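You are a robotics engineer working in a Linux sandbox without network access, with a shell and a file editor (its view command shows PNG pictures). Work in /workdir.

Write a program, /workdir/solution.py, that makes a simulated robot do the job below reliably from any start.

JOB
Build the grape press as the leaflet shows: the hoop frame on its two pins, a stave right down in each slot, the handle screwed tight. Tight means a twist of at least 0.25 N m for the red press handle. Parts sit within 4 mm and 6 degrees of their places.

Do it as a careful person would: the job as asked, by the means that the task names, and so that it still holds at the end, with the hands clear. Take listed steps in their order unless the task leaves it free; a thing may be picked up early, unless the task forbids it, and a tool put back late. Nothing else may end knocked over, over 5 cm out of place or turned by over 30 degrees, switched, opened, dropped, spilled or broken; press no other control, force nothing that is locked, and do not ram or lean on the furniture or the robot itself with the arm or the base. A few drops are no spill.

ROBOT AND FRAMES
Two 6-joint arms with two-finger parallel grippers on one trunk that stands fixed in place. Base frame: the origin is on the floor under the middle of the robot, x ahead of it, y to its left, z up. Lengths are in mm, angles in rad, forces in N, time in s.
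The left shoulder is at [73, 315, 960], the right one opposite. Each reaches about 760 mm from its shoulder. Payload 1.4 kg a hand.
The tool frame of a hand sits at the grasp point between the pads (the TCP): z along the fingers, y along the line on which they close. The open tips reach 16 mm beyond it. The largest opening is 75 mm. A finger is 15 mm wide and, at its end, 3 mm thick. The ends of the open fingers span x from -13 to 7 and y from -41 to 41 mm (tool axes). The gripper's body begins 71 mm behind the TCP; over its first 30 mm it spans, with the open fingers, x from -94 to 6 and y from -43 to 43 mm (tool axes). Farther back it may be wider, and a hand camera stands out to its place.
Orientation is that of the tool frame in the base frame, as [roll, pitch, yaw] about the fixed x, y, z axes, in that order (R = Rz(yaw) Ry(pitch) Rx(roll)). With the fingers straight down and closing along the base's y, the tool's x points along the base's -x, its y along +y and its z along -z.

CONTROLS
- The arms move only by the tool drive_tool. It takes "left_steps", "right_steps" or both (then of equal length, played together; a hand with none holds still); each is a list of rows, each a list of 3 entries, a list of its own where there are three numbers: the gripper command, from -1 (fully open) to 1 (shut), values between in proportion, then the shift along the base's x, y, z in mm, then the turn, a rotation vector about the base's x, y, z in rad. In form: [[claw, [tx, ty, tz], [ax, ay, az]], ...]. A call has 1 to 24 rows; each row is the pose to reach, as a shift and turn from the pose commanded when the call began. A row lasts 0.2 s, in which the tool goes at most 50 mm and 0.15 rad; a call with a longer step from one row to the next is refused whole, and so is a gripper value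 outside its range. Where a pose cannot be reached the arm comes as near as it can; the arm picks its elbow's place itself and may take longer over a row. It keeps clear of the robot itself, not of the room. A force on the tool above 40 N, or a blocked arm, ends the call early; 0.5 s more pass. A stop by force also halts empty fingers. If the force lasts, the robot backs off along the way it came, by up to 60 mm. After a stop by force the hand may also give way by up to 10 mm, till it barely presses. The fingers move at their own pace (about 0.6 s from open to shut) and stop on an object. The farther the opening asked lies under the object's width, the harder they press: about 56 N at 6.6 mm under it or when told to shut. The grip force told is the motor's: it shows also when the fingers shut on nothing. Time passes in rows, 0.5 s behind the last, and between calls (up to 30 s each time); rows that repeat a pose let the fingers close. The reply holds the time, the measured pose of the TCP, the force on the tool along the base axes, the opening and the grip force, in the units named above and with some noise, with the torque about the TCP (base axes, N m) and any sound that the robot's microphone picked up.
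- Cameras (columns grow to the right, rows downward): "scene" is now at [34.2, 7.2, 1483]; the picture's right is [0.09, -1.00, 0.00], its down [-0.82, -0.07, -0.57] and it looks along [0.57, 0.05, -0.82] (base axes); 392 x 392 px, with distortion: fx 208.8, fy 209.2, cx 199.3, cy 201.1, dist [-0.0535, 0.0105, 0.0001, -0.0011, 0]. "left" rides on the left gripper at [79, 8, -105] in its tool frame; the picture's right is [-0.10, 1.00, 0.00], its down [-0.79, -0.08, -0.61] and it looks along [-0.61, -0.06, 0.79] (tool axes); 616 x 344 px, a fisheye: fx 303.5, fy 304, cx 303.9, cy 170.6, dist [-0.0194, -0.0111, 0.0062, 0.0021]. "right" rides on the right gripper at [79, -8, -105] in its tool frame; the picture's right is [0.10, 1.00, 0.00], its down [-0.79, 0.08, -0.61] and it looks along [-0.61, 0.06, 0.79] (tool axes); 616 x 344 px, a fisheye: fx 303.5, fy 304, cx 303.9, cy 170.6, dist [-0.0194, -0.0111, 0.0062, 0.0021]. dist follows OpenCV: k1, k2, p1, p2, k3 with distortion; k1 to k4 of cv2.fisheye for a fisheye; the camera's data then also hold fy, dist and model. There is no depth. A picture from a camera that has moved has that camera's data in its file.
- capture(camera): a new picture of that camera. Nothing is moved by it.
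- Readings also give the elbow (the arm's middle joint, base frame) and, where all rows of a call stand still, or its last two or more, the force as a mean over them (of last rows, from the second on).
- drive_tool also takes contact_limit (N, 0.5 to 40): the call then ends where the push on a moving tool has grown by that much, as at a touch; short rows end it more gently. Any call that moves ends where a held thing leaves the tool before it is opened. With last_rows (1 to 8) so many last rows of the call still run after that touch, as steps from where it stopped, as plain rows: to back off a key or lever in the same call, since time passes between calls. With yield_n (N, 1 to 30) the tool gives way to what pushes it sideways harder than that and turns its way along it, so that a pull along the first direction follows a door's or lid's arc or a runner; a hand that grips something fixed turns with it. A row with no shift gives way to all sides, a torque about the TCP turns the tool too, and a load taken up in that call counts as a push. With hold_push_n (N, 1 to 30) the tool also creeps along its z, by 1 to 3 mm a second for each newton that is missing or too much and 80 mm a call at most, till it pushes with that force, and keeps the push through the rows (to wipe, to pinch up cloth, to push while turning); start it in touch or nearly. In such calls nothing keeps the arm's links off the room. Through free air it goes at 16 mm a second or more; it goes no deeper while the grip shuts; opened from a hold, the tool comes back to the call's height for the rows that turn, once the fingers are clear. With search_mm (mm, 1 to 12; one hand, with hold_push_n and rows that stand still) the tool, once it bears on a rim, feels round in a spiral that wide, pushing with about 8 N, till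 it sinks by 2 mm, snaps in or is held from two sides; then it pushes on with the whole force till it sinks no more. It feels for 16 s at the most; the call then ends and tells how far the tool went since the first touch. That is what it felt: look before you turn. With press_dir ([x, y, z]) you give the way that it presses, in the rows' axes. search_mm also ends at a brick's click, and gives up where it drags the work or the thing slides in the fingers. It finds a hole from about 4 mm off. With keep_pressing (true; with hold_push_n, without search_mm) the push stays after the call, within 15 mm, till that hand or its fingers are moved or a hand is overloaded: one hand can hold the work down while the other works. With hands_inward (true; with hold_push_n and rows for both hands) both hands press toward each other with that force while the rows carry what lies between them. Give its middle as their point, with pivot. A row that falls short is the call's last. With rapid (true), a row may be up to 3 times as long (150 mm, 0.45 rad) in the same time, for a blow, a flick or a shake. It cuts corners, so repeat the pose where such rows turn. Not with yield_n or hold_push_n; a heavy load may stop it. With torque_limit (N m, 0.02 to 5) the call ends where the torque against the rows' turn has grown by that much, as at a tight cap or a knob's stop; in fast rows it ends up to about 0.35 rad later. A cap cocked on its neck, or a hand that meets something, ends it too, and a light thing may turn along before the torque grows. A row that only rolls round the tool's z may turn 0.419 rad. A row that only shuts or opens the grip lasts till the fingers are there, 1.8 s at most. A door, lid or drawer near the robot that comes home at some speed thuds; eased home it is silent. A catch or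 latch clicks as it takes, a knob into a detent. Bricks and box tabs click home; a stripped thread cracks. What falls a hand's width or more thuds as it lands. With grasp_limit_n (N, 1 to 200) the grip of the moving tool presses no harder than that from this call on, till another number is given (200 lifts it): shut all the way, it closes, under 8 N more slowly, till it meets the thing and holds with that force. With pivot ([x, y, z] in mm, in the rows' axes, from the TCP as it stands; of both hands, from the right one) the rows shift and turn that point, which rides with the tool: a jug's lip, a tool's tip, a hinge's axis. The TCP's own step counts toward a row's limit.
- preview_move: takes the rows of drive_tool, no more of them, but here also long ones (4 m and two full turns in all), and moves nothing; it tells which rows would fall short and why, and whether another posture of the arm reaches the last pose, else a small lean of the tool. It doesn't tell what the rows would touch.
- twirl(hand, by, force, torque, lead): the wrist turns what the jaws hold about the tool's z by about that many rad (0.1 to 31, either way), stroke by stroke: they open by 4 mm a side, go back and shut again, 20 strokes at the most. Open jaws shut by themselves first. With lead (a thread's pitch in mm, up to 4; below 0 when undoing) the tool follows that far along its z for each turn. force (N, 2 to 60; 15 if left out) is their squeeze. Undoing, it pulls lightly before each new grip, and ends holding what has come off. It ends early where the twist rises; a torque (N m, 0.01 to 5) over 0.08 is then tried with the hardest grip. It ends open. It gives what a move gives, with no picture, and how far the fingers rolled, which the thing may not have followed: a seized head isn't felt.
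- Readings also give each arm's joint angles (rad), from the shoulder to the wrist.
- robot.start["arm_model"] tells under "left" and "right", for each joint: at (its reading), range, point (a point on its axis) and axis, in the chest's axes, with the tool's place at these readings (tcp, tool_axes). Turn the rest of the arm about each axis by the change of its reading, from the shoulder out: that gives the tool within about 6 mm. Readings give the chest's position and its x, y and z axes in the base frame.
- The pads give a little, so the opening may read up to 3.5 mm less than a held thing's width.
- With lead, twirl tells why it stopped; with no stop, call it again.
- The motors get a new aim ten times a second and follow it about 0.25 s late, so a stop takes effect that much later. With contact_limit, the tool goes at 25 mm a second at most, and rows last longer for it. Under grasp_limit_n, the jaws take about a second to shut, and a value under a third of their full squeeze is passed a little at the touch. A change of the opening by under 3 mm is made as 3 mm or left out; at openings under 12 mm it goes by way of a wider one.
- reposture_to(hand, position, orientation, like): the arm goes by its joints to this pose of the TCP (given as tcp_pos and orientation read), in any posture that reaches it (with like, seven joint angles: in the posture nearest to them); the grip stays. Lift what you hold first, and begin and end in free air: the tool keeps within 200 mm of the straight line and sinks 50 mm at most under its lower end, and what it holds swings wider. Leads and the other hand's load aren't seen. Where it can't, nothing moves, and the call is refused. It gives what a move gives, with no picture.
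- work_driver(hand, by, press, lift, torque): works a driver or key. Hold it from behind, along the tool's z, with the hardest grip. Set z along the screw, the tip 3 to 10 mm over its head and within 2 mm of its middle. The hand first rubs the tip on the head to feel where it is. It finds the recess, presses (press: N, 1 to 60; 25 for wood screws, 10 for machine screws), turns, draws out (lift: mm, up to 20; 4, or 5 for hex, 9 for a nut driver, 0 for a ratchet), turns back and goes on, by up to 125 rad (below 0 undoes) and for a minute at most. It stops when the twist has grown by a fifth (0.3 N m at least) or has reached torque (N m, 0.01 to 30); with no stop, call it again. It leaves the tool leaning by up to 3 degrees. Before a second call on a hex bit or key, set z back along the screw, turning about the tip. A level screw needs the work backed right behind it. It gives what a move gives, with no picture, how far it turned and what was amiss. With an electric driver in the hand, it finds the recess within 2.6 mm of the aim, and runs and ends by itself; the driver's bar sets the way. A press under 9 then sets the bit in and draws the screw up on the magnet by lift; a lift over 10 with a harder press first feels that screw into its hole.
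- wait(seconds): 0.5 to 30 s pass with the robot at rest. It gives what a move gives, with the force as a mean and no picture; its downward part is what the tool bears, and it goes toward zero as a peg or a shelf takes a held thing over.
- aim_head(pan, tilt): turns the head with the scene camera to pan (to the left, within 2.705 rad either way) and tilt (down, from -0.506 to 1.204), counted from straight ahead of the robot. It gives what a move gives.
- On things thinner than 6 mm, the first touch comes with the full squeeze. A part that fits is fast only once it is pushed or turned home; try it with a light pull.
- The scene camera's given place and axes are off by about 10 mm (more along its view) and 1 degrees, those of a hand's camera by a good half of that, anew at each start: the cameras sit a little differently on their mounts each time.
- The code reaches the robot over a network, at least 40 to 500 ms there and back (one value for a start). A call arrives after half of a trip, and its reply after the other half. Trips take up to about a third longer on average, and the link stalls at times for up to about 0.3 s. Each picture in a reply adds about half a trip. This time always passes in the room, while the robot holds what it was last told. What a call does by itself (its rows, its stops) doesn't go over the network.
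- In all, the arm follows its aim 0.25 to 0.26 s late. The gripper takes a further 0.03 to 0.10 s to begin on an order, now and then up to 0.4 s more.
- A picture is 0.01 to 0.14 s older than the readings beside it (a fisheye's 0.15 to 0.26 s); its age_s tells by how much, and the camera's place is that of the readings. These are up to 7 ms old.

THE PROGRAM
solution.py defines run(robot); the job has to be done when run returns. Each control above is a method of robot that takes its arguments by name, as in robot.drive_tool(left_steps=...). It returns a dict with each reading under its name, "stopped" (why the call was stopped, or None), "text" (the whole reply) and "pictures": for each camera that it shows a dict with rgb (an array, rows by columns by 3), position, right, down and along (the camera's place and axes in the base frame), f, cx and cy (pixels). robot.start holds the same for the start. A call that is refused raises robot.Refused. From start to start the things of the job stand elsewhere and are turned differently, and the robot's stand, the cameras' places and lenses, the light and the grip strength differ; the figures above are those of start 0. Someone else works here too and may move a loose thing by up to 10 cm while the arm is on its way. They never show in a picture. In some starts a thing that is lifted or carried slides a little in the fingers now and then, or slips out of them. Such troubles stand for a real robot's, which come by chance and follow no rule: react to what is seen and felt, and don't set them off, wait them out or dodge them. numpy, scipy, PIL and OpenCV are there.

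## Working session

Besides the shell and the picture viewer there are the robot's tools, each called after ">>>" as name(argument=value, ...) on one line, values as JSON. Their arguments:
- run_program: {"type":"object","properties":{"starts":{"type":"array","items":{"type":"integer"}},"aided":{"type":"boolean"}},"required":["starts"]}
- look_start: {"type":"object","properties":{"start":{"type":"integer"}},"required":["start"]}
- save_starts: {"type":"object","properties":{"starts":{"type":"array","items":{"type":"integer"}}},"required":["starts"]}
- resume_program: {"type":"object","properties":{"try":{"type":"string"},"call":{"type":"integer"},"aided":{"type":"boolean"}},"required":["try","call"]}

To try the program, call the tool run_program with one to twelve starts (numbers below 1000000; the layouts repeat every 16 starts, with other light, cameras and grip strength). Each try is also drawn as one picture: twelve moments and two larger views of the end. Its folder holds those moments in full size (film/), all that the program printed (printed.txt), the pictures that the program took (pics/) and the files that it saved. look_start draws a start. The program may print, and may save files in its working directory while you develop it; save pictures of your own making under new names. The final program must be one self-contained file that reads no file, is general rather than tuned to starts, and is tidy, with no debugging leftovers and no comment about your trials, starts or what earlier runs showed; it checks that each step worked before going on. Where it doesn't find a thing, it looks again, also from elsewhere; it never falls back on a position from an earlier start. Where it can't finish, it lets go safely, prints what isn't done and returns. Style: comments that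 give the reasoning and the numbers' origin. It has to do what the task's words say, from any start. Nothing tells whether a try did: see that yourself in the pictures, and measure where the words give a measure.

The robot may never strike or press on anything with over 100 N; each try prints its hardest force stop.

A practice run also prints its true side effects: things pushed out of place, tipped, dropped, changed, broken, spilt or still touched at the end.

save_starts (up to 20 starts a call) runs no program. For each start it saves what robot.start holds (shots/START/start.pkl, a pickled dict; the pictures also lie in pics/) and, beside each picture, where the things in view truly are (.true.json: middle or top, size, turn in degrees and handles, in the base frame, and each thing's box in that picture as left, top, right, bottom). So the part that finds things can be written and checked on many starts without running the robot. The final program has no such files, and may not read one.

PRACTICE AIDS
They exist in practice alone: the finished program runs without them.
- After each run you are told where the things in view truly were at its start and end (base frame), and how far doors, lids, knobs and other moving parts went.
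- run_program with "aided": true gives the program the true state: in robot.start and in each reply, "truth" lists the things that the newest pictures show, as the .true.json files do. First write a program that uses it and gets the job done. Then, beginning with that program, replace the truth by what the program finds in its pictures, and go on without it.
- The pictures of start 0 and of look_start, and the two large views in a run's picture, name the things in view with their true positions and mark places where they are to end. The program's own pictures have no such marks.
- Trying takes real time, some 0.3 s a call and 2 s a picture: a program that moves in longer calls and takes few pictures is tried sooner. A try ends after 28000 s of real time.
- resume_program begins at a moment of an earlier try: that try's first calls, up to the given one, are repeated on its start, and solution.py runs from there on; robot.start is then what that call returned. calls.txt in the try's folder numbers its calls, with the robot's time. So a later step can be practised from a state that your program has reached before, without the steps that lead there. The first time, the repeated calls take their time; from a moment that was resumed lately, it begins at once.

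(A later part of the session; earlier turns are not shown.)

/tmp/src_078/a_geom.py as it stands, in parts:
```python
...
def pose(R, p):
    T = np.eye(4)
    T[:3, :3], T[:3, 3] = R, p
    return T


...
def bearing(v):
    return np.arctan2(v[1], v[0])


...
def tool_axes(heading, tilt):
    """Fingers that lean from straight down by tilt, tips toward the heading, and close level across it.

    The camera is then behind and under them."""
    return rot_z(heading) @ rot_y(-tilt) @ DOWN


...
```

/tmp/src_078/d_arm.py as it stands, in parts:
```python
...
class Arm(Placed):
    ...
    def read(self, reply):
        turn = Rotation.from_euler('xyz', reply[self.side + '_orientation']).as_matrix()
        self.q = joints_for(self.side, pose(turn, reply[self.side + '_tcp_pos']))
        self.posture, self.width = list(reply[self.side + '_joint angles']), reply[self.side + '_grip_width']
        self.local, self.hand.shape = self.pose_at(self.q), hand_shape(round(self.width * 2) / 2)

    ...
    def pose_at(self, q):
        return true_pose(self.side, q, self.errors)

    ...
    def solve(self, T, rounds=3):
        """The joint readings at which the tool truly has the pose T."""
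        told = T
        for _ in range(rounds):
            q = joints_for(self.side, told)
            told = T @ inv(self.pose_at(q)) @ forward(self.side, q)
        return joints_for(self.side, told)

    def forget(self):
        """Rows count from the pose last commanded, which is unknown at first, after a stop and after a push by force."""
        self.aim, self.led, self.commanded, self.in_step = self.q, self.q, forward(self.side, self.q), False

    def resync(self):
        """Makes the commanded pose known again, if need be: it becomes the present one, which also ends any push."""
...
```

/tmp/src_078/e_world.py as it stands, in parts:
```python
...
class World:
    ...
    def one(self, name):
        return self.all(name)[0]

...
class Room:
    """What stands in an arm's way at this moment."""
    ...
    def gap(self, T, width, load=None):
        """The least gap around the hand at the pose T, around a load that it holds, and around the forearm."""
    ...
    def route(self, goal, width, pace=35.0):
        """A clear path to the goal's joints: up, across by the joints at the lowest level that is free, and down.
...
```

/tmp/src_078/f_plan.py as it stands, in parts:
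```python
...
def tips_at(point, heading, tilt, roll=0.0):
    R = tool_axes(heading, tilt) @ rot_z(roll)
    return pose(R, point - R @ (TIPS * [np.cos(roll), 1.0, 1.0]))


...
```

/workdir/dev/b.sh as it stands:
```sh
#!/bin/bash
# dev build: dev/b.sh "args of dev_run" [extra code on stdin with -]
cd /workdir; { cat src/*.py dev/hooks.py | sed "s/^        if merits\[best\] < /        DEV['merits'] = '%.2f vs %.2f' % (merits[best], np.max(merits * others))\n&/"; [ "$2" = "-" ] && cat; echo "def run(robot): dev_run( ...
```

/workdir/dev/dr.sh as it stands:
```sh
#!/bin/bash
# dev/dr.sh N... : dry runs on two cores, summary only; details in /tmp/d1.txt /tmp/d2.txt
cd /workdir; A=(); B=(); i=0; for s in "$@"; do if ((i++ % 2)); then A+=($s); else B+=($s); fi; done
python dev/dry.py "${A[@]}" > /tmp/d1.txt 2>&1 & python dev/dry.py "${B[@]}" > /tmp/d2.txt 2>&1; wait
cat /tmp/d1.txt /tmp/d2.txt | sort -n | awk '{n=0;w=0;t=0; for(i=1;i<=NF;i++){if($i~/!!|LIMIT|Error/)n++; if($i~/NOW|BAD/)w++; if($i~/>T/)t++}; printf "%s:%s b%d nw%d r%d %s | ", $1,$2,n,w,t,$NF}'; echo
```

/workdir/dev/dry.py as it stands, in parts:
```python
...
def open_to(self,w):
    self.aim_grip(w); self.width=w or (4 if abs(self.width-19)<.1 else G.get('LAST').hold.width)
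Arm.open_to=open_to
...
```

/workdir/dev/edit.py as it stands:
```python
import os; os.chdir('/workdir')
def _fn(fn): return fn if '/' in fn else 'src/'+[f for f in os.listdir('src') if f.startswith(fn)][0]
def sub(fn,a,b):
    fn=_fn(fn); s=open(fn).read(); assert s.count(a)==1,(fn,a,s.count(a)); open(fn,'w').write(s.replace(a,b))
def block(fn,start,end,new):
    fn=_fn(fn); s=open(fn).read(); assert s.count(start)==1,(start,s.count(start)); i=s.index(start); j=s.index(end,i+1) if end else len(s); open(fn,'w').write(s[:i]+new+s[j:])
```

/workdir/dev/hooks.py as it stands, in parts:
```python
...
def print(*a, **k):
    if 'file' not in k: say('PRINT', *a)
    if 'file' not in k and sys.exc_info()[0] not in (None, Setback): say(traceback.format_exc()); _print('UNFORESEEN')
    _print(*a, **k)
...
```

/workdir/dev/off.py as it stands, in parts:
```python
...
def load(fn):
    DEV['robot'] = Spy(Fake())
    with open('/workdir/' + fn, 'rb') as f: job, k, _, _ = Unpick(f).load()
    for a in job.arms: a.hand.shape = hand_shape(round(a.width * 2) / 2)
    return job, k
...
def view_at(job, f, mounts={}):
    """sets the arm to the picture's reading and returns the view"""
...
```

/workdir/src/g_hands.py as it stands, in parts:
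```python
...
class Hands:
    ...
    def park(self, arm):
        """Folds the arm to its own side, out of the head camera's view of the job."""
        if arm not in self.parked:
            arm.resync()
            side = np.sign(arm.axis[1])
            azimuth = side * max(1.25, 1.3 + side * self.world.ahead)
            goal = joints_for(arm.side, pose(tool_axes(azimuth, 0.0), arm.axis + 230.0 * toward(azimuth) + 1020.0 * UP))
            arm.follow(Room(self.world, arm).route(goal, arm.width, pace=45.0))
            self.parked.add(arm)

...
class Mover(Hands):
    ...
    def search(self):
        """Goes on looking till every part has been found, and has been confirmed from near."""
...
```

```bash
cd /workdir && python dev/replay.py 080_start265 2>&1 | cut -c1-160 | grep -v "^ \[" | tail -n 22; dev/dr.sh 0 1 2 3 4 5 6 7 8 9 10 11 12 13 14 15; dev/b.sh ""
```

```text
look 4 right hand:0.96(0.1) fram:0.63/216(1.7,0.1) stra:1.00/38(2.2,0.1) !handl:0.16/149(0.0,0.0) boar:0.92/144(0.4,0.2) !bloc:0.17/163(0.0,0.0)
   --- 029_right.json
   off plan 0.57
  locate handle False [ 541.1 -708.7] -> [ 541.1 -708.7] yaw 165
look 5 right hand:0.95(0.1) stra:0.94/157(0.8,0.3) !handl:0.10/148(0.0,0.0) boar:0.96/278(0.7,0.2)
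  locate block False [0. 0.] -> [0. 0.] yaw 0
   --- 032_right.json
   off plan 0.57
  locate handle False [ 541.  -708.7] -> [ 541.  -708.7] yaw 165
look 6 right hand:0.93(0.0) base:0.98/252(0.3,0.1) fram:0.58/716(0.2,0.0) stra:0.86/197(0.2,0.1) !handl:0.17/149(0.0,0.0) boar:0.96/278(0.4,0.3)
  locate block False [0. 0.] -> [0. 0.] yaw 0
   --- 033_scene.json
DIVERGED: wanted right
base [ 414. -418.  740.] True 0.98
rack [ 536. -115.  740.] True 0.83
frame [ 640. -269.  740.] True 0.58
board [ 276. -788.  740.] True 0.96
strainer [ 371. -656.  740.] True 0.86
block [ 248. -552.  740.] True 0.89
block [ 250. -324.  740.] True 0.96
collar [ 177. -637.  740.] True 0.96
[[  717.   183.   740.]
0:10s b0 nw0 r2 crankL40 | 1:14s b0 nw0 r3 crankL40 | 2:8s b0 nw0 r1 crankL40 | 3:10s b0 nw0 r1 crankL40 | 4:7s b0 nw0 r0 crankL40 | 5:9s b0 nw0 r2 crankR40 | 6:9s b0 nw0 r1 crankL40 | 7:7s b0 nw0 r0 crankL40 | 8:9s b0 nw0 r1 crankL40 | 9:7s b0 nw0 r0 crankR40 | 10:9s b0 nw0 r1 crankL40 | 11:19s b0 nw0 r1 crankR40 | 12:11s b0 nw0 r2 crankR40 | 13:9s b0 nw0 r1 crankL40 | 14:7s b0 nw0 r0 crankL40 | 15:9s b0 nw0 r1 crankL40 | 
```

>>> run_program(starts=[275,276,277,278,279,280,281,282,283,284,285,289])

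```text
start 275: the program ran to its end; ended at 1948 s after 904 calls; force stops 0; side effects: none; picture: runs/082_start275/film.png
truly, at the start (base frame, mm): grape press base middle [573.0, 50.0, 830.0], turned -92.0 degrees; steel strainer middle [632.0, -168.0, 751.0], turned -90.0 degrees; round pressing board middle [674.0, -317.0, 755.0], turned -89.0 degrees; pressing block middle [736.0, -188.0, 749.0], turned -96.0 degrees; pressing block middle [544.0, -409.0, 749.0], turned -111.0 degrees; pressing block middle [455.0, -247.0, 749.0], turned -3.0 degrees; brass thrust collar middle [522.0, -111.0, 751.0], turned -147.0 degrees; slotted hoop frame middle [664.0, 348.0, 782.0], turned -75.0 degrees; oak stave middle [413.0, 473.0, 802.0], turned -85.0 degrees; oak stave middle [417.0, 431.0, 802.0], turned -85.0 degrees; oak stave middle [420.0, 390.0, 802.0], turned -85.0 degrees; oak stave middle [424.0, 348.0, 802.0], turned -85.0 degrees; oak stave middle [427.0, 306.0, 802.0], turned -85.0 degrees; oak stave middle [431.0, 264.0, 802.0], turned -85.0 degrees; oak stave middle [465.0, 478.0, 802.0], turned -85.0 degrees; oak stave middle [469.0, 436.0, 802.0], turned -85.0 degrees
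truly, at the end (base frame, mm): grape press base middle [492.0, 39.0, 830.0], turned -88.0 degrees; round pressing board middle [504.0, 40.0, 811.0], turned -48.0 degrees; pressing block middle [504.0, 39.0, 871.0], turned -86.0 degrees; pressing block middle [504.0, 39.0, 853.0], turned -174.0 degrees; pressing block middle [504.0, 41.0, 835.0], turned 96.0 degrees; brass thrust collar middle [504.0, 38.0, 891.0], turned -153.0 degrees; slotted hoop frame middle [503.0, 40.0, 816.0], turned -88.0 degrees; oak stave middle [505.0, -27.0, 832.0], turned -178.0 degrees; oak stave middle [563.0, 9.0, 832.0], turned -118.0 degrees; oak stave middle [560.0, 77.0, 832.0], turned -58.0 degrees; oak stave middle [501.0, 108.0, 832.0], turned -178.0 degrees; oak stave middle [443.0, 72.0, 832.0], turned -117.0 degrees; oak stave middle [445.0, 4.0, 832.0], turned -58.0 degrees; oak stave middle [539.0, -17.0, 832.0], turned -148.0 degrees; oak stave middle [571.0, 43.0, 832.0], turned -88.0 degrees; oak stave middle [535.0, 100.0, 832.0], turned 152.0 degrees
board: stopped in row 5 (right hand): the held thing left the tool; the commanded pose is now the measured one
handle: stopped in row 16 (right hand): the held thing left the tool; the commanded pose is now the measured one
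The press is built.

start 276: the program ran to its end; ended at 1371 s after 634 calls; force stops 0; side effects: none; picture: runs/082_start276/film.png
truly, at the start (base frame, mm): grape press base middle [486.0, 107.0, 830.0], turned -86.0 degrees; steel strainer middle [620.0, -127.0, 751.0], turned -91.0 degrees; round pressing board middle [624.0, -309.0, 755.0], turned -78.0 degrees; pressing block middle [452.0, -318.0, 749.0], turned -40.0 degrees; pressing block middle [426.0, -90.0, 749.0], turned -104.0 degrees; pressing block middle [343.0, -77.0, 749.0], turned -91.0 degrees; brass thrust collar middle [427.0, -196.0, 751.0], turned 65.0 degrees; slotted hoop frame middle [503.0, 393.0, 782.0], turned -92.0 degrees; oak stave middle [321.0, 510.0, 802.0], turned -90.0 degrees; oak stave middle [321.0, 468.0, 802.0], turned -90.0 degrees; oak stave middle [321.0, 426.0, 802.0], turned -90.0 degrees; oak stave middle [321.0, 384.0, 802.0], turned -90.0 degrees; oak stave middle [321.0, 342.0, 802.0], turned -90.0 degrees; oak stave middle [321.0, 300.0, 802.0], turned -90.0 degrees; oak stave middle [373.0, 510.0, 802.0], turned -90.0 degrees; oak stave middle [373.0, 468.0, 802.0], turned -90.0 degrees
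truly, at the end (base frame, mm): grape press base middle [407.0, 88.0, 830.0], turned -84.0 degrees; steel strainer middle [416.0, 89.0, 785.0], turned -65.0 degrees; round pressing board middle [416.0, 89.0, 811.0], turned -32.0 degrees; pressing block middle [418.0, 91.0, 871.0], turned 98.0 degrees; pressing block middle [416.0, 89.0, 835.0], turned -84.0 degrees; pressing block middle [417.0, 90.0, 853.0], turned 5.0 degrees; brass thrust collar middle [418.0, 89.0, 891.0], turned 96.0 degrees; slotted hoop frame middle [417.0, 90.0, 816.0], turned -84.0 degrees; oak stave middle [425.0, 22.0, 832.0], turned -174.0 degrees; oak stave middle [479.0, 62.0, 832.0], turned -114.0 degrees; oak stave middle [472.0, 130.0, 832.0], turned 125.0 degrees; oak stave middle [410.0, 157.0, 832.0], turned -174.0 degrees; oak stave middle [355.0, 117.0, 832.0], turned -114.0 degrees; oak stave middle [363.0, 49.0, 832.0], turned -54.0 degrees; oak stave middle [457.0, 35.0, 832.0], turned -144.0 degrees; oak stave middle [484.0, 97.0, 832.0], turned -84.0 degrees
The press is built.

start 277: the program ran to its end; ended at 1537 s after 807 calls; force stops 0; side effects: none; picture: runs/082_start277/film.png
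truly, at the start (base frame, mm): grape press base middle [570.0, 1.0, 830.0], turned -180.0 degrees; steel strainer middle [619.0, -247.0, 751.0], turned 168.0 degrees; round pressing board middle [706.0, -440.0, 755.0], turned 52.0 degrees; pressing block middle [517.0, -194.0, 749.0], turned -92.0 degrees; pressing block middle [452.0, -208.0, 749.0], turned -85.0 degrees; pressing block middle [367.0, -199.0, 749.0], turned -76.0 degrees; brass thrust collar middle [408.0, -81.0, 751.0], turned 113.0 degrees; slotted hoop frame middle [604.0, 275.0, 782.0], turned -79.0 degrees; oak stave middle [417.0, 380.0, 802.0], turned -91.0 degrees; oak stave middle [417.0, 338.0, 802.0], turned -91.0 degrees; oak stave middle [417.0, 296.0, 802.0], turned -91.0 degrees; oak stave middle [416.0, 254.0, 802.0], turned -91.0 degrees; oak stave middle [416.0, 212.0, 802.0], turned -91.0 degrees; oak stave middle [415.0, 170.0, 802.0], turned -91.0 degrees; oak stave middle [469.0, 380.0, 802.0], turned -91.0 degrees; oak stave middle [469.0, 338.0, 802.0], turned -91.0 degrees
truly, at the end (base frame, mm): grape press base middle [442.0, -6.0, 830.0], turned 177.0 degrees; round pressing board middle [440.0, -18.0, 811.0], turned 92.0 degrees; pressing block middle [441.0, -16.0, 871.0], turned 178.0 degrees; pressing block middle [441.0, -17.0, 835.0], turned 177.0 degrees; pressing block middle [442.0, -18.0, 853.0], turned -94.0 degrees; brass thrust collar middle [440.0, -16.0, 891.0], turned 120.0 degrees; slotted hoop frame middle [442.0, -17.0, 816.0], turned -3.0 degrees; oak stave middle [374.0, -13.0, 832.0], turned -93.0 degrees; oak stave middle [405.0, -74.0, 832.0], turned 147.0 degrees; oak stave middle [472.0, -78.0, 832.0], turned -153.0 degrees; oak stave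 middle [510.0, -20.0, 832.0], turned -94.0 degrees; oak stave middle [479.0, 40.0, 832.0], turned -33.0 degrees; oak stave middle [411.0, 44.0, 832.0], turned -153.0 degrees; oak stave middle [381.0, -48.0, 832.0], turned 116.0 degrees; oak stave middle [438.0, -85.0, 832.0], turned 177.0 degrees; oak stave middle [499.0, -54.0, 832.0], turned -124.0 degrees
stave 8: stopped in row 6 (left hand): the held thing left the tool; the commanded pose is now the measured one
stave 12: stopped in row 5 (left hand): the held thing left the tool; the commanded pose is now the measured one
The press is built.

start 278: the program ran to its end; ended at 1538 s after 716 calls; force stops 0; side effects: none; picture: runs/082_start278/film.png
truly, at the start (base frame, mm): grape press base middle [479.0, 3.0, 830.0], turned -87.0 degrees; steel strainer middle [622.0, -216.0, 751.0], turned -93.0 degrees; round pressing board middle [600.0, -350.0, 755.0], turned -90.0 degrees; pressing block middle [745.0, -374.0, 749.0], turned 125.0 degrees; pressing block middle [382.0, -182.0, 749.0], turned -94.0 degrees; pressing block middle [448.0, -310.0, 749.0], turned -82.0 degrees; brass thrust collar middle [515.0, -209.0, 751.0], turned 67.0 degrees; slotted hoop frame middle [566.0, 287.0, 782.0], turned -96.0 degrees; oak stave middle [371.0, 402.0, 802.0], turned -90.0 degrees; oak stave middle [371.0, 360.0, 802.0], turned -90.0 degrees; oak stave middle [371.0, 318.0, 802.0], turned -90.0 degrees; oak stave middle [371.0, 276.0, 802.0], turned -90.0 degrees; oak stave middle [371.0, 234.0, 802.0], turned -90.0 degrees; oak stave middle [371.0, 192.0, 802.0], turned -90.0 degrees; oak stave middle [423.0, 402.0, 802.0], turned -90.0 degrees; oak stave middle [423.0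, 360.0, 802.0], turned -90.0 degrees
truly, at the end (base frame, mm): grape press base middle [449.0, 11.0, 830.0], turned -89.0 degrees; steel strainer middle [458.0, 11.0, 785.0], turned -65.0 degrees; round pressing board middle [459.0, 10.0, 811.0], turned -34.0 degrees; pressing block middle [461.0, 13.0, 871.0], turned -87.0 degrees; pressing block middle [461.0, 11.0, 835.0], turned -89.0 degrees; pressing block middle [460.0, 12.0, 853.0], turned 2.0 degrees; brass thrust collar middle [460.0, 11.0, 891.0], turned 81.0 degrees; slotted hoop frame middle [459.0, 12.0, 816.0], turned -89.0 degrees; oak stave middle [460.0, -57.0, 832.0], turned -179.0 degrees; oak stave middle [518.0, -22.0, 832.0], turned -119.0 degrees; oak stave middle [517.0, 46.0, 832.0], turned 121.0 degrees; oak stave middle [458.0, 79.0, 832.0], turned -179.0 degrees; oak stave middle [400.0, 45.0, 832.0], turned -119.0 degrees; oak stave middle [400.0, -23.0, 832.0], turned -59.0 degrees; oak stave middle [494.0, -47.0, 832.0], turned -149.0 degrees; oak stave middle [527.0, 12.0, 832.0], turned -89.0 degrees
The press is built.

start 279: the program ran to its end; ended at 1372 s after 637 calls; force stops 0; side effects: none; picture: runs/082_start279/film.png
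truly, at the start (base frame, mm): grape press base middle [408.0, 57.0, 830.0], turned -88.0 degrees; steel strainer middle [536.0, -158.0, 751.0], turned 174.0 degrees; round pressing board middle [484.0, -389.0, 755.0], turned 129.0 degrees; pressing block middle [418.0, -136.0, 749.0], turned -83.0 degrees; pressing block middle [342.0, -186.0, 749.0], turned -107.0 degrees; pressing block middle [258.0, -170.0, 749.0], turned 64.0 degrees; brass thrust collar middle [456.0, -264.0, 751.0], turned -69.0 degrees; slotted hoop frame middle [490.0, 339.0, 782.0], turned -97.0 degrees; oak stave middle [263.0, 443.0, 802.0], turned -81.0 degrees; oak stave middle [269.0, 402.0, 802.0], turned -81.0 degrees; oak stave middle [276.0, 360.0, 802.0], turned -81.0 degrees; oak stave middle [282.0, 319.0, 802.0], turned -81.0 degrees; oak stave middle [288.0, 277.0, 802.0], turned -81.0 degrees; oak stave middle [295.0, 236.0, 802.0], turned -81.0 degrees; oak stave middle [315.0, 451.0, 802.0], turned -81.0 degrees; oak stave middle [321.0, 410.0, 802.0], turned -81.0 degrees
truly, at the end (base frame, mm): grape press base middle [408.0, 57.0, 830.0], turned -89.0 degrees; steel strainer middle [418.0, 57.0, 785.0], turned -159.0 degrees; round pressing board middle [418.0, 57.0, 811.0], turned -174.0 degrees; pressing block middle [419.0, 57.0, 835.0], turned -88.0 degrees; pressing block middle [419.0, 59.0, 853.0], turned -178.0 degrees; pressing block middle [418.0, 58.0, 871.0], turned 90.0 degrees; brass thrust collar middle [418.0, 58.0, 891.0], turned -33.0 degrees; slotted hoop frame middle [419.0, 58.0, 816.0], turned -88.0 degrees; oak stave middle [421.0, -10.0, 832.0], turned -178.0 degrees; oak stave middle [479.0, 26.0, 832.0], turned -118.0 degrees; oak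 stave middle [477.0, 94.0, 832.0], turned 122.0 degrees; oak stave middle [418.0, 126.0, 832.0], turned 2.0 degrees; oak stave middle [359.0, 91.0, 832.0], turned -118.0 degrees; oak stave middle [362.0, 23.0, 832.0], turned -58.0 degrees; oak stave middle [455.0, 0.0, 832.0], turned -148.0 degrees; oak stave middle [487.0, 60.0, 832.0], turned -88.0 degrees
The press is built.

start 280: the program ran to its end; ended at 1530 s after 735 calls; force stops 0; side effects: none; picture: runs/082_start280/film.png
truly, at the start (base frame, mm): grape press base middle [584.0, 41.0, 830.0], turned -92.0 degrees; steel strainer middle [594.0, -207.0, 751.0], turned -77.0 degrees; round pressing board middle [620.0, -389.0, 755.0], turned -74.0 degrees; pressing block middle [441.0, -275.0, 749.0], turned -46.0 degrees; pressing block middle [453.0, -162.0, 749.0], turned -115.0 degrees; pressing block middle [384.0, -103.0, 749.0], turned -92.0 degrees; brass thrust collar middle [489.0, -405.0, 751.0], turned 98.0 degrees; slotted hoop frame middle [588.0, 312.0, 782.0], turned -87.0 degrees; oak stave middle [371.0, 436.0, 802.0], turned -86.0 degrees; oak stave middle [374.0, 394.0, 802.0], turned -86.0 degrees; oak stave middle [377.0, 352.0, 802.0], turned -86.0 degrees; oak stave middle [380.0, 310.0, 802.0], turned -86.0 degrees; oak stave middle [384.0, 268.0, 802.0], turned -86.0 degrees; oak stave middle [387.0, 226.0, 802.0], turned -86.0 degrees; oak stave middle [423.0, 440.0, 802.0], turned -86.0 degrees; oak stave middle [426.0, 398.0, 802.0], turned -86.0 degrees
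truly, at the end (base frame, mm): grape press base middle [437.0, 21.0, 830.0], turned -90.0 degrees; round pressing board middle [446.0, 21.0, 811.0], turned -20.0 degrees; pressing block middle [447.0, 22.0, 853.0], turned -1.0 degrees; pressing block middle [446.0, 21.0, 835.0], turned -90.0 degrees; pressing block middle [448.0, 22.0, 871.0], turned -91.0 degrees; brass thrust collar middle [447.0, 21.0, 891.0], turned 146.0 degrees; slotted hoop frame middle [447.0, 21.0, 816.0], turned 90.0 degrees; oak stave middle [447.0, -47.0, 832.0], turned -180.0 degrees; oak stave middle [506.0, -13.0, 832.0], turned -120.0 degrees; oak stave middle [506.0, 55.0, 832.0], turned -60.0 degrees; oak stave middle [447.0, 89.0, 832.0], turned 180.0 degrees; oak stave middle [388.0, 55.0, 832.0], turned -120.0 degrees; oak stave middle [389.0, -13.0, 832.0], turned -60.0 degrees; oak stave middle [481.0, -37.0, 832.0], turned -150.0 degrees; oak stave middle [515.0, 22.0, 832.0], turned -90.0 degrees; oak stave middle [481.0, 80.0, 832.0], turned 150.0 degrees
The press is built.

start 281: the program ran to its end; ended at 1494 s after 699 calls; force stops 0; side effects: none; picture: runs/082_start281/film.png
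truly, at the start (base frame, mm): grape press base middle [410.0, -409.0, 830.0], turned -135.0 degrees; steel strainer middle [376.0, -653.0, 751.0], turned 42.0 degrees; round pressing board middle [282.0, -785.0, 755.0], turned 148.0 degrees; pressing block middle [253.0, -551.0, 749.0], turned 120.0 degrees; pressing block middle [122.0, -516.0, 749.0], turned 8.0 degrees; pressing block middle [253.0, -324.0, 749.0], turned -141.0 degrees; brass thrust collar middle [183.0, -636.0, 751.0], turned -36.0 degrees; slotted hoop frame middle [642.0, -267.0, 782.0], turned -152.0 degrees; oak stave middle [588.0, -17.0, 802.0], turned -132.0 degrees; oak stave middle [560.0, -48.0, 802.0], turned -132.0 degrees; oak stave middle [532.0, -80.0, 802.0], turned -132.0 degrees; oak stave middle [504.0, -111.0, 802.0], turned -132.0 degrees; oak stave middle [476.0, -142.0, 802.0], turned -132.0 degrees; oak stave middle [448.0, -173.0, 802.0], turned -132.0 degrees; oak stave middle [627.0, -52.0, 802.0], turned -132.0 degrees; oak stave middle [599.0, -83.0, 802.0], turned -132.0 degrees
truly, at the end (base frame, mm): grape press base middle [410.0, -409.0, 830.0], turned -135.0 degrees; steel strainer middle [417.0, -416.0, 785.0], turned 79.0 degrees; round pressing board middle [417.0, -416.0, 811.0], turned -154.0 degrees; pressing block middle [418.0, -417.0, 853.0], turned 135.0 degrees; pressing block middle [417.0, -419.0, 871.0], turned -135.0 degrees; pressing block middle [417.0, -418.0, 835.0], turned 46.0 degrees; brass thrust collar middle [418.0, -418.0, 891.0], turned 12.0 degrees; slotted hoop frame middle [418.0, -416.0, 816.0], turned -135.0 degrees; oak stave middle [370.0, -465.0, 832.0], turned 135.0 degrees; oak stave middle [400.0, -482.0, 832.0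], turned 166.0 degrees; oak stave middle [466.0, -464.0, 832.0], turned -135.0 degrees; oak stave middle [483.0, -398.0, 832.0], turned 105.0 degrees; oak stave middle [435.0, -351.0, 832.0], turned 165.0 degrees; oak stave middle [352.0, -399.0, 832.0], turned -105.0 degrees; oak stave middle [370.0, -369.0, 832.0], turned -135.0 degrees; oak stave middle [436.0, -482.0, 832.0], turned -165.0 degrees
The press is built.

start 282: the program ran to its end; ended at 1423 s after 736 calls; force stops 0; side effects: none; picture: runs/082_start282/film.png
truly, at the start (base frame, mm): grape press base middle [527.0, -7.0, 830.0], turned -96.0 degrees; steel strainer middle [620.0, -208.0, 751.0], turned -97.0 degrees; round pressing board middle [702.0, -409.0, 755.0], turned -30.0 degrees; pressing block middle [499.0, -209.0, 749.0], turned -93.0 degrees; pressing block middle [434.0, -223.0, 749.0], turned -90.0 degrees; pressing block middle [350.0, -171.0, 749.0], turned 88.0 degrees; brass thrust collar middle [543.0, -335.0, 751.0], turned -169.0 degrees; slotted hoop frame middle [606.0, 295.0, 782.0], turned -95.0 degrees; oak stave middle [408.0, 384.0, 802.0], turned -90.0 degrees; oak stave middle [408.0, 342.0, 802.0], turned -90.0 degrees; oak stave middle [407.0, 300.0, 802.0], turned -90.0 degrees; oak stave middle [407.0, 258.0, 802.0], turned -90.0 degrees; oak stave middle [407.0, 216.0, 802.0], turned -90.0 degrees; oak stave middle [407.0, 174.0, 802.0], turned -90.0 degrees; oak stave middle [460.0, 384.0, 802.0], turned -90.0 degrees; oak stave middle [460.0, 342.0, 802.0], turned -90.0 degrees
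truly, at the end (base frame, mm): grape press base middle [433.0, 5.0, 830.0], turned -96.0 degrees; steel strainer middle [443.0, 4.0, 785.0], turned -77.0 degrees; round pressing board middle [443.0, 4.0, 811.0], turned 8.0 degrees; pressing block middle [444.0, 5.0, 853.0], turned 171.0 degrees; pressing block middle [444.0, 5.0, 871.0], turned -98.0 degrees; pressing block middle [443.0, 3.0, 835.0], turned 84.0 degrees; brass thrust collar middle [445.0, 4.0, 891.0], turned -129.0 degrees; slotted hoop frame middle [443.0, 4.0, 816.0], turned 84.0 degrees; oak stave middle [436.0, -64.0, 832.0], turned 174.0 degrees; oak stave middle [498.0, -36.0, 832.0], turned -126.0 degrees; oak stave middle [505.0, 32.0, 832.0], turned -66.0 degrees; oak stave middle [484.0, 59.0, 832.0], turned -36.0 degrees; oak stave middle [389.0, 44.0, 832.0], turned -126.0 degrees; oak stave middle [382.0, -24.0, 832.0], turned -66.0 degrees; oak stave middle [471.0, -58.0, 832.0], turned -156.0 degrees; oak stave middle [511.0, -3.0, 832.0], turned -96.0 degrees
The press is built.

start 283: the program ran to its end; ended at 1589 s after 792 calls; force stops 0; side effects: none; picture: runs/082_start283/film.png
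truly, at the start (base frame, mm): grape press base middle [586.0, -104.0, 830.0], turned -98.0 degrees; steel strainer middle [670.0, -305.0, 751.0], turned -90.0 degrees; round pressing board middle [757.0, -455.0, 755.0], turned 54.0 degrees; pressing block middle [554.0, -309.0, 749.0], turned -83.0 degrees; pressing block middle [498.0, -295.0, 749.0], turned -90.0 degrees; pressing block middle [420.0, -299.0, 749.0], turned 100.0 degrees; brass thrust collar middle [622.0, -464.0, 751.0], turned -73.0 degrees; slotted hoop frame middle [655.0, 157.0, 782.0], turned -95.0 degrees; oak stave middle [461.0, 312.0, 802.0], turned -93.0 degrees; oak stave middle [458.0, 270.0, 802.0], turned -93.0 degrees; oak stave middle [456.0, 228.0, 802.0], turned -93.0 degrees; oak stave middle [454.0, 186.0, 802.0], turned -93.0 degrees; oak stave middle [452.0, 144.0, 802.0], turned -93.0 degrees; oak stave middle [450.0, 102.0, 802.0], turned -93.0 degrees; oak stave middle [512.0, 309.0, 802.0], turned -93.0 degrees; oak stave middle [510.0, 267.0, 802.0], turned -93.0 degrees
truly, at the end (base frame, mm): grape press base middle [496.0, -64.0, 830.0], turned -106.0 degrees; steel strainer middle [505.0, -66.0, 785.0], turned -62.0 degrees; round pressing board middle [505.0, -66.0, 811.0], turned 89.0 degrees; pressing block middle [506.0, -68.0, 871.0], turned -107.0 degrees; pressing block middle [506.0, -66.0, 835.0], turned -106.0 degrees; pressing block middle [505.0, -66.0, 853.0], turned 165.0 degrees; brass thrust collar middle [505.0, -67.0, 891.0], turned -24.0 degrees; slotted hoop frame middle [506.0, -66.0, 816.0], turned -105.0 degrees; oak stave middle [523.0, -132.0, 832.0], turned -165.0 degrees; oak stave middle [571.0, -84.0, 832.0], turned -106.0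 degrees; oak stave middle [488.0, -131.0, 832.0], turned -16.0 degrees; oak stave middle [555.0, -18.0, 832.0], turned -46.0 degrees; oak stave middle [458.0, -18.0, 832.0], turned -136.0 degrees; oak stave middle [441.0, -83.0, 832.0], turned -75.0 degrees; oak stave middle [554.0, -114.0, 832.0], turned -135.0 degrees; oak stave middle [572.0, -49.0, 832.0], turned -75.0 degrees
block 3: stopped in row 8 (right hand): the held thing left the tool; the commanded pose is now the measured one
stave 4: stopped in row 5 (left hand): the held thing left the tool; the commanded pose is now the measured one
The press is built.

start 284: the program ran to its end; ended at 1940 s after 855 calls; force stops 0; side effects: none; picture: runs/082_start284/film.png
truly, at the start (base frame, mm): grape press base middle [476.0, -50.0, 830.0], turned -90.0 degrees; steel strainer middle [555.0, -268.0, 751.0], turned -88.0 degrees; round pressing board middle [640.0, -463.0, 755.0], turned -24.0 degrees; pressing block middle [659.0, -28.0, 749.0], turned -63.0 degrees; pressing block middle [394.0, -265.0, 749.0], turned -115.0 degrees; pressing block middle [308.0, -72.0, 749.0], turned 93.0 degrees; slotted hoop frame middle [554.0, 218.0, 782.0], turned -93.0 degrees; oak stave middle [354.0, 343.0, 802.0], turned -95.0 degrees; oak stave middle [350.0, 302.0, 802.0], turned -95.0 degrees; oak stave middle [347.0, 260.0, 802.0], turned -95.0 degrees; oak stave middle [343.0, 218.0, 802.0], turned -95.0 degrees; oak stave middle [340.0, 176.0, 802.0], turned -95.0 degrees; oak stave middle [336.0, 134.0, 802.0], turned -95.0 degrees; oak stave middle [405.0, 339.0, 802.0], turned -95.0 degrees; oak stave middle [402.0, 297.0, 802.0], turned -95.0 degrees; oak stave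 middle [399.0, 255.0, 802.0], turned -95.0 degrees
truly, at the end (base frame, mm): grape press base middle [410.0, -38.0, 830.0], turned -93.0 degrees; steel strainer middle [419.0, -39.0, 785.0], turned -50.0 degrees; round pressing board middle [422.0, -38.0, 811.0], turned 29.0 degrees; pressing block middle [421.0, -39.0, 871.0], turned -94.0 degrees; pressing block middle [420.0, -39.0, 835.0], turned -93.0 degrees; pressing block middle [419.0, -39.0, 853.0], turned -3.0 degrees; brass thrust collar middle [420.0, -39.0, 891.0], turned -81.0 degrees; slotted hoop frame middle [420.0, -39.0, 816.0], turned 87.0 degrees; oak stave middle [417.0, -107.0, 832.0], turned 177.0 degrees; oak stave middle [477.0, -76.0, 832.0], turned -123.0 degrees; oak stave middle [481.0, -8.0, 832.0], turned -62.0 degrees; oak stave middle [424.0, 29.0, 832.0], turned 177.0 degrees; oak stave middle [363.0, -2.0, 832.0], turned -123.0 degrees; oak stave middle [360.0, -70.0, 832.0], turned -63.0 degrees; oak stave middle [451.0, -99.0, 832.0], turned -153.0 degrees; oak stave middle [488.0, -42.0, 832.0], turned -93.0 degrees
board: the right arm did not get to its place
The press is built.

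start 285: the program ran to its end; ended at 1534 s after 695 calls; force stops 0; side effects: none; picture: runs/082_start285/film.png
truly, at the start (base frame, mm): grape press base middle [530.0, 59.0, 830.0], turned -93.0 degrees; steel strainer middle [606.0, -188.0, 751.0], turned 96.0 degrees; round pressing board middle [595.0, -357.0, 755.0], turned -180.0 degrees; pressing block middle [483.0, -143.0, 749.0], turned -92.0 degrees; pressing block middle [396.0, -157.0, 749.0], turned -73.0 degrees; pressing block middle [313.0, -83.0, 749.0], turned -95.0 degrees; brass thrust collar middle [355.0, -254.0, 751.0], turned 13.0 degrees; slotted hoop frame middle [565.0, 329.0, 782.0], turned -91.0 degrees; oak stave middle [321.0, 440.0, 802.0], turned -87.0 degrees; oak stave middle [324.0, 398.0, 802.0], turned -87.0 degrees; oak stave middle [326.0, 356.0, 802.0], turned -87.0 degrees; oak stave middle [328.0, 314.0, 802.0], turned -87.0 degrees; oak stave middle [331.0, 272.0, 802.0], turned -87.0 degrees; oak stave middle [333.0, 230.0, 802.0], turned -87.0 degrees; oak stave middle [373.0, 443.0, 802.0], turned -87.0 degrees; oak stave middle [375.0, 401.0, 802.0], turned -87.0 degrees
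truly, at the end (base frame, mm): grape press base middle [445.0, 43.0, 830.0], turned -87.0 degrees; steel strainer middle [455.0, 43.0, 785.0], turned 119.0 degrees; round pressing board middle [455.0, 43.0, 811.0], turned -132.0 degrees; pressing block middle [456.0, 44.0, 835.0], turned -86.0 degrees; pressing block middle [456.0, 44.0, 871.0], turned -86.0 degrees; pressing block middle [456.0, 45.0, 853.0], turned 4.0 degrees; brass thrust collar middle [455.0, 43.0, 891.0], turned 45.0 degrees; slotted hoop frame middle [456.0, 44.0, 816.0], turned 94.0 degrees; oak stave middle [460.0, -24.0, 832.0], turned -176.0 degrees; oak stave middle [516.0, 13.0, 832.0], turned -116.0 degrees; oak stave middle [512.0, 81.0, 832.0], turned 124.0 degrees; oak stave middle [451.0, 111.0, 832.0], turned -177.0 degrees; oak stave middle [395.0, 74.0, 832.0], turned -116.0 degrees; oak stave middle [399.0, 6.0, 832.0], turned -56.0 degrees; oak stave middle [493.0, -13.0, 832.0], turned -146.0 degrees; oak stave middle [523.0, 48.0, 832.0], turned -86.0 degrees
The press is built.

start 289: the program ran to its end; ended at 1698 s after 841 calls; force stops 0; side effects: none; picture: runs/082_start289/film.png
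truly, at the start (base frame, mm): grape press base middle [658.0, 88.0, 830.0], turned -86.0 degrees; steel strainer middle [754.0, -110.0, 751.0], turned -83.0 degrees; round pressing board middle [732.0, -276.0, 755.0], turned -52.0 degrees; pressing block middle [621.0, -101.0, 749.0], turned -72.0 degrees; pressing block middle [521.0, -101.0, 749.0], turned -100.0 degrees; pressing block middle [456.0, -93.0, 749.0], turned 81.0 degrees; brass thrust collar middle [569.0, -322.0, 751.0], turned -170.0 degrees; slotted hoop frame middle [694.0, 389.0, 782.0], turned -69.0 degrees; oak stave middle [468.0, 490.0, 802.0], turned -86.0 degrees; oak stave middle [471.0, 448.0, 802.0], turned -86.0 degrees; oak stave middle [474.0, 406.0, 802.0], turned -86.0 degrees; oak stave middle [477.0, 364.0, 802.0], turned -86.0 degrees; oak stave middle [480.0, 322.0, 802.0], turned -86.0 degrees; oak stave middle [483.0, 280.0, 802.0], turned -86.0 degrees; oak stave middle [519.0, 493.0, 802.0], turned -86.0 degrees; oak stave middle [523.0, 452.0, 802.0], turned -86.0 degrees
truly, at the end (base frame, mm): grape press base middle [535.0, 110.0, 830.0], turned -90.0 degrees; steel strainer middle [546.0, 109.0, 785.0], turned -89.0 degrees; round pressing board middle [546.0, 110.0, 811.0], turned -1.0 degrees; pressing block middle [547.0, 111.0, 871.0], turned -89.0 degrees; pressing block middle [547.0, 109.0, 835.0], turned 89.0 degrees; pressing block middle [547.0, 111.0, 853.0], turned 180.0 degrees; brass thrust collar middle [546.0, 111.0, 891.0], turned -123.0 degrees; slotted hoop frame middle [546.0, 111.0, 816.0], turned -90.0 degrees; oak stave middle [546.0, 43.0, 832.0], turned 180.0 degrees; oak stave middle [605.0, 76.0, 832.0], turned -120.0 degrees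; oak stave middle [605.0, 144.0, 832.0], turned -60.0 degrees; oak stave middle [581.0, 169.0, 832.0], turned 149.0 degrees; oak stave middle [547.0, 179.0, 832.0], turned 0.0 degrees; oak stave middle [488.0, 77.0, 832.0], turned -60.0 degrees; oak stave middle [580.0, 52.0, 832.0], turned -150.0 degrees; oak stave middle [614.0, 110.0, 832.0], turned -90.0 degrees
The press is built.
```

```bash
cd /workdir; cat > dev/turns.py <<'E'
# measured block turns in the two line-up steps
import glob,re,sys
for r in sys.argv[1:]:
  for f in sorted(glob.glob(f'/workdir/runs/{r}_start*/log.txt')):
    step=None; out={}; prev=''
    for l in open(f):
        m=re.search(r'===== (\d+)',l)
        if m: step=int(m[1])
        m=re.search(r'MISFIT block .* turn (\S+)',l)
        if m and ' look ' in prev and step in (6,8,21): out.setdefault(step,[]).append(m[1])
        if ' touch ' in l and step in (8,21): out.setdefault(step,[]).append('SQ')
        prev=l
    print(f.split('/')[-2][-3:],' | '.join(' '.join(v[-3:] if k==6 else v) for k,v in out.items()))
E
python dev/turns.py 076 078 082; grep -n -B14 -A6 "did not get" runs/082_start284/log.txt | cut -c1-190; grep "=====" runs/082_start284/log.txt | awk '{printf "%s:%s ", $4,$1}'
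```

```text
240 0.3 1.3 -0.9
241 -1.3 -0.1 0.5 | -2.8 -0.8 0.9 | -2.4 -0.2
242 0.2 0.1 0.6 | 0.4 0.1 | 1.0 0.2
243 0.8 0.3 -1.0 | 0.1 -0.4 -1.4 | -2.3 -0.7
244 0.4 0.6 -1.0 | 2.1 0.4 -0.8 | 2.0 0.6
245 -0.4 0.2 0.7 | -0.5 -0.1 0.4 | -0.3 0.2
246 0.1 0.6 -0.6 | 1.1 1.0 0.5 | 1.1 0.9
247 1.4 0.5 0.4 | 4.4 0.5 1.0 SQ 1.0 0.2 1.7 | -12.7 3.7 SQ 1.3 4.0
248 0.2 1.6 0.3 | 4.6 2.1 1.8 SQ -0.6 1.6 1.5 | -0.3 1.7
249 
250 1.0 1.9 0.7 | -0.4 1.9 0.4 | -0.0 0.3
251 1.5 1.1 -0.6 | 0.8 0.3 -0.2 | 2.2 1.2
249 2.0 0.6 0.8 | 2.3 -0.1 | 2.8 0.4
252 -0.9 0.7 0.3 | -6.1 -3.6 -2.8 SQ 1.7 -3.0 -2.9 | 2.4 -3.1
253 0.3 1.0 -1.1 | -0.1 0.3 -1.2 | 0.5 0.7
254 0.5 0.2 -0.4 | 3.2 3.8 3.1 SQ 0.6 4.0 0.7 0.7 4.1 0.6 0.6 4.1 0.6 0.7 4.0 0.7 0.6 4.0 0.6 0.7 3.8 0.7 0.7 3.9 0.7 0.5 4.0
255 1.0 -0.0 -0.1 | 2.2 0.4 0.5 | 2.9 0.9
256 -0.1 1.1 0.1 | 1.1 0.2 -0.9 | 1.2 0.6
257 -0.0 -0.3 -1.3 | 0.0 -0.2 0.1 | 0.4 -0.2
258 0.7 0.5 0.7 | 1.6 0.1 0.3 | 1.5 0.3
259 0.7 -0.6 -0.6 | 3.5 -0.4 -0.1 SQ -0.3 -2.2 -0.3 | 0.7 -1.2
260 0.2 0.6 0.2 | -0.7 0.5 -0.1 | -0.8 0.7
261 0.5 1.6 1.3 | 1.6 1.7 1.1 | 1.5 1.3
262 0.6 0.4 -2.4 | 3.4 0.9 -1.8 SQ 1.0 0.5 -2.1 | 1.1 1.1
275 0.1 1.5 -0.8 | 1.2 2.6 2.6 | 2.1 4.2
276 0.6 -0.9 0.9 | 1.8 -0.8 0.5 | 2.2 -0.7
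277 0.2 -0.7 -0.0 | 1.3 -0.3 -0.1 | 1.2 -0.3
278 0.5 1.7 1.0 | 2.2 1.3 0.7 | 2.5 1.6
279 0.4 0.4 -0.1 | -1.7 -0.5 -0.5 | -0.6 -0.0
280 0.3 0.3 -1.0 | -1.6 -0.9 -1.0 | -0.9 -0.2
281 0.2 0.2 -0.3 | -5.5 -0.5 0.8 SQ 0.0 -0.1 -0.8 | -0.2 0.3
282 -0.3 -2.2 1.1 | -1.5 -2.9 1.4 | -1.0 -2.2
283 -0.0 0.4 -0.4 | -1.6 -0.3 -0.2 | -0.9 0.4
284 -0.4 -0.9 0.6 | -0.3 0.2 -0.1 | 0.0 -0.5
285 1.6 0.6 0.3 | 4.6 1.0 0.8 SQ 1.3 0.7 1.4 | 1.1 0.8
289 0.3 -0.2 -1.2 | 0.7 -0.1 0.2 | 0.9 -0.0
80- 213.2 c85   grip 0.0 -> 38.7 at [ 646.8 -466.   775.6]
81- 215.3 c86   slide [ 0.  0. 55.] short [ 0.1 -1.   3.3] F [-0.7, -0.1, -2.3] lag [-0.9 -6.  -0.2  2.1 -2.3 -0.9]
82- 215.3 c87 look 18 right coll:0.93/87(1.5,0.6) boar:0.77/218(0.5,0.5)
83- 226.3 c90   settle right 2 at [420.9 -44.7 965.1] miss [-0.   0.4  0.4] [ 2.2 -4.4  0.8] lag [ 1.5 -2.6  3.2 -5.7 -1.5  0.1]
84- 226.3 c91 look 19 right base:0.68/101(0.8,0.1) rack:0.60/1415(0.2,0.0) bloc:0.85/104(0.3,0.0) boar:0.76/219(0.2,0.1)
85- 229.8 c92   settle right 1 at [420.2 -43.9 965.7] miss [ 0.6 -0.5 -0.1] [ 0.3  0.8 -0.9] lag [-2.   0.9 -1.2  0.7  1.2  0.6]
86- 231.9 c93   slide [ -0.  -0. -26.] short [ 0.9  0.1 -1.2] F [-0.4, -0.3, -0.8] lag [-1.7  5.7 -3.5  0.2  1.9  0.4]
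87- 234.9 c94   slide [ -0.  -0. -86.] short [ 0.3 -0.4 -0.9] F [0.1, -0.1, -0.8] lag [-1.5  2.2  0.5 -2.2  0.7 -1.4]
88- 237.8 c96   grip 58.0 -> 57.6 at [418.6 -46.2 851.7]
89- 240.7 c98 look 20 right base:0.75/147(1.3,0.2) rack:0.61/1415(0.4,0.0) fram:0.45/934(0.2,0.0) bloc:0.93/163(0.5,0.0) boar:0.93/28(3.1,0.4)
90- 246.5 c99   settle right 1 at [383.6 -70.9 937.3] miss [-1.  -0.1 -1.5] [-4.6  1.4 -3.9] lag [ 2.4  0.7  4.2 -1.7 -5.  -5.6]
91- 246.5 c100 look 21 right hand:0.89(0.1) base:0.83/339(1.7,0.1) rack:0.63/1464(0.5,0.1) fram:0.43/472(0.2,0.0) bloc:0.91/81(0.5,0.0) coll:0.83/88(0.6,0.1) boar:0.83/258(3.6,0.5)
92- 246.5 c100 MISFIT board high 3.5 tilt 0.5 turn -48.0 xy [0.  0.4]
93- 246.5 c100 touch ('right', array([450.4, -20.7, 832.3]), 'tilt 10', array([0., 0., 0.]))
94: 252.9 c101 PRINT board: the right arm did not get to its place
95- 263.1 c106 look 22 scene rack:0.72/1852(0.5,0.1) base:0.85/821(0.2,0.0) fram:0.57/1061(0.1,0.0) handl:0.78/149(0.3,0.0) bloc:0.79/165(0.1,0.0) bloc:0.66/163(0.2,0.0) bloc:0.79>>0.88/164(
96- 263.1 c106 MISFIT board high 3.5 tilt 0.5 turn -48.0 xy [0.  0.4]
97- 263.1 c106 touch ('right', array([450.5, -20.6, 832.4]), 'tilt 10', array([0., 0., 0.]))
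98- 274.6 c108   settle right 2 at [450.6 -20.  876.2] miss [-0.2 -0.6  1.2] [0.2 4.6 5.5] lag [-1.6  1.7 -7.7  9.4  4.1  6.5]
99- 274.6 c109 look 23 right base:0.81/216(0.8,0.1) rack:0.61/1149(0.3,0.1) fram:0.43/664(0.1,0.0) bloc:0.92/163(0.6,0.1) boar:0.90/146(1.3,0.5)
100- 278.3 c110   settle right 1 at [452.9 -18.9 877.6] miss [-2.1 -1.2 -1.1] [-1.4  6.8  2.1] lag [-0.2 -4.7 13.2 -2.2  3.3  1.9]
0:0.0 1:61.3 2:144.7 3:192.4 4:287.4 5:336.2 6:387.6 7:508.3 8:667.8 9:697.4 10:777.3 11:831.5 12:910.9 13:972.3 14:1039.1 15:1143.9 16:1209.9 17:1263.8 18:1333.8 19:1423.0 20:1480.5 21:1651.1 22:1669.3 23:1714.5 24:1779.3 end:1928.5 
```

```bash
cd /workdir && cat > /tmp/t4.py <<'E'
exec(open('/workdir/dev/off.py').read())
job,_=load('runs/082_start284/ck04.pkl'); w=job.world; arm=job.arms[1]
fs=sorted(glob.glob('/workdir/runs/082_start284/pics/*_right.json'))
def at(f):
    view_at(job,f); return np.linalg.norm(arm.at-[383.6,-70.9,937.3])
f=min(fs[:40],key=at); print(f,at(f)); arm.forget(); arm.width=75.
T=tips_at(np.zeros(3),0,0.17)
part=w.one('board'); best=None
for sw in (0,-.6,.6):
    T=pose(tool_axes(bearing(part.at-arm.axis)+sw,np.radians(10)),[450.4,-20.7,877.3])
    room=Room(w,arm); path=room.route(arm.solve(T),75.)
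    print(sw,'open',np.round([room.gap(arm.pose_at(q),75.) for q in path]),'shut',np.round([room.gap(arm.pose_at(q),0.) for q in path]))
E
python /tmp/t4.py; grep -n "travel(" src/*.py
```

```text
/workdir/runs/082_start284/pics/127_right.json 2.527604262052214
0 open [25. 25. 25. 23. 24. 21. 17.] shut [25. 14. -3. -6.  1.  9. 11.]
-0.6 open [25. 25. 25. 25. 20. 16. 13. 13.] shut [25. 17.  5. -6. -5. -1.  3.  5.]
0.6 open [25. 25. 25. 22. 23. 19. 17. 16.] shut [25. 17.  4. -6. -5.  2.  6.  7.]
src/g_hands.py:32:    def travel(self, arm, T, opening=None, alone=True):
src/g_hands.py:59:            self.travel(arm, T, OPEN)
src/g_hands.py:112:            self.travel(arm, tool(55.0), grip.hold.opening)
src/g_hands.py:163:                self.travel(watcher, T, OPEN, alone=False)
src/g_hands.py:177:                self.travel(arm, T, alone=False)
src/g_hands.py:194:        self.travel(arm, over)
src/g_hands.py:257:            self.travel(arm, shifted(T, 45.0 * UP), width)
src/g_hands.py:495:        self.travel(arm, shifted(arm.T, [x - part.at[0], y - part.at[1], TABLE_Z + 50.0 - lowest]))
src/h_job.py:262:        self.travel(arm, self.crank_pose(arm, angle, z + 45.0, tilt), 0.0)
```

```bash
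cd /workdir && python - <<'E'
exec(open('/workdir/dev/edit.py').read())
sub('g', '''        arm.resync()
        path = Room(self.world, arm).route(arm.solve(T), max(arm.width, opening or 0.0))
''', '''        arm.resync()
        if opening is not None and opening < arm.width - 5.0:
            arm.open_to(opening)  # not on the way, where the spindle or a stave may be passing between the fingers
        path = Room(self.world, arm).route(arm.solve(T), max(arm.width, opening or 0.0))
''')
E
sed -i 's/self.aim_grip(w); self.width=w or (4 if/self.aim_grip(w); self.width=w or (0 if sys._getframe(1).f_code.co_name=="travel" else 4 if/' dev/dry.py
dev/dr.sh 0 1 2 3 4 5 6 7 8 9 10 11 12 13 14 15
awk '/===== 9 /{f=1} /===== 22 /{exit} f' runs/076_start247/log.txt | grep -E "=====|PRINT|grip stave|touch" | awk '/=====/{printf "\n%s %s: ",$1,$4} /grip stave/{for(i=1;i<=NF;i++) if($i=="tilt") printf "%s t%s ", $5,$(i+1)} /PRINT|touch/{printf "%s", $0}' | cut -c1-150
```

```text
0:9s b0 nw0 r2 crankL40 | 1:12s b0 nw0 r3 crankL40 | 2:8s b0 nw0 r1 crankL40 | 3:10s b0 nw0 r1 crankL40 | 4:7s b0 nw0 r0 crankL40 | 5:9s b0 nw0 r2 crankR40 | 6:9s b0 nw0 r1 crankL40 | 7:7s b0 nw0 r0 crankL40 | 8:10s b0 nw0 r1 crankL40 | 9:7s b0 nw0 r0 crankR40 | 10:10s b0 nw0 r1 crankL40 | 11:19s b0 nw0 r1 crankR40 | 12:12s b0 nw0 r2 crankR40 | 13:9s b0 nw0 r1 crankL40 | 14:7s b0 nw0 r0 crankL40 | 15:9s b0 nw0 r1 crankL40 | 

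480.4 9: left t37 
549.6 10: left t31 
599.3 11: left t31 
654.8 12: left t31 
710.7 13: left t37 
776.3 14: left t25 
826.0 15: left t31 
879.8 16: left t25 
931.8 17: left t18 
972.6 18: left t25 
1020.8 19: left t25 
1065.5 20: left t25 
1112.7 21: 1121.0 c514 touch ('right', array([434.6,  87.2, 889.2]), 'tilt 31', array([0., 0., 0.]))
```

```bash
cd /workdir && dev/b.sh "" && cp -r src /tmp/src_083
```

```text
(no output)
```

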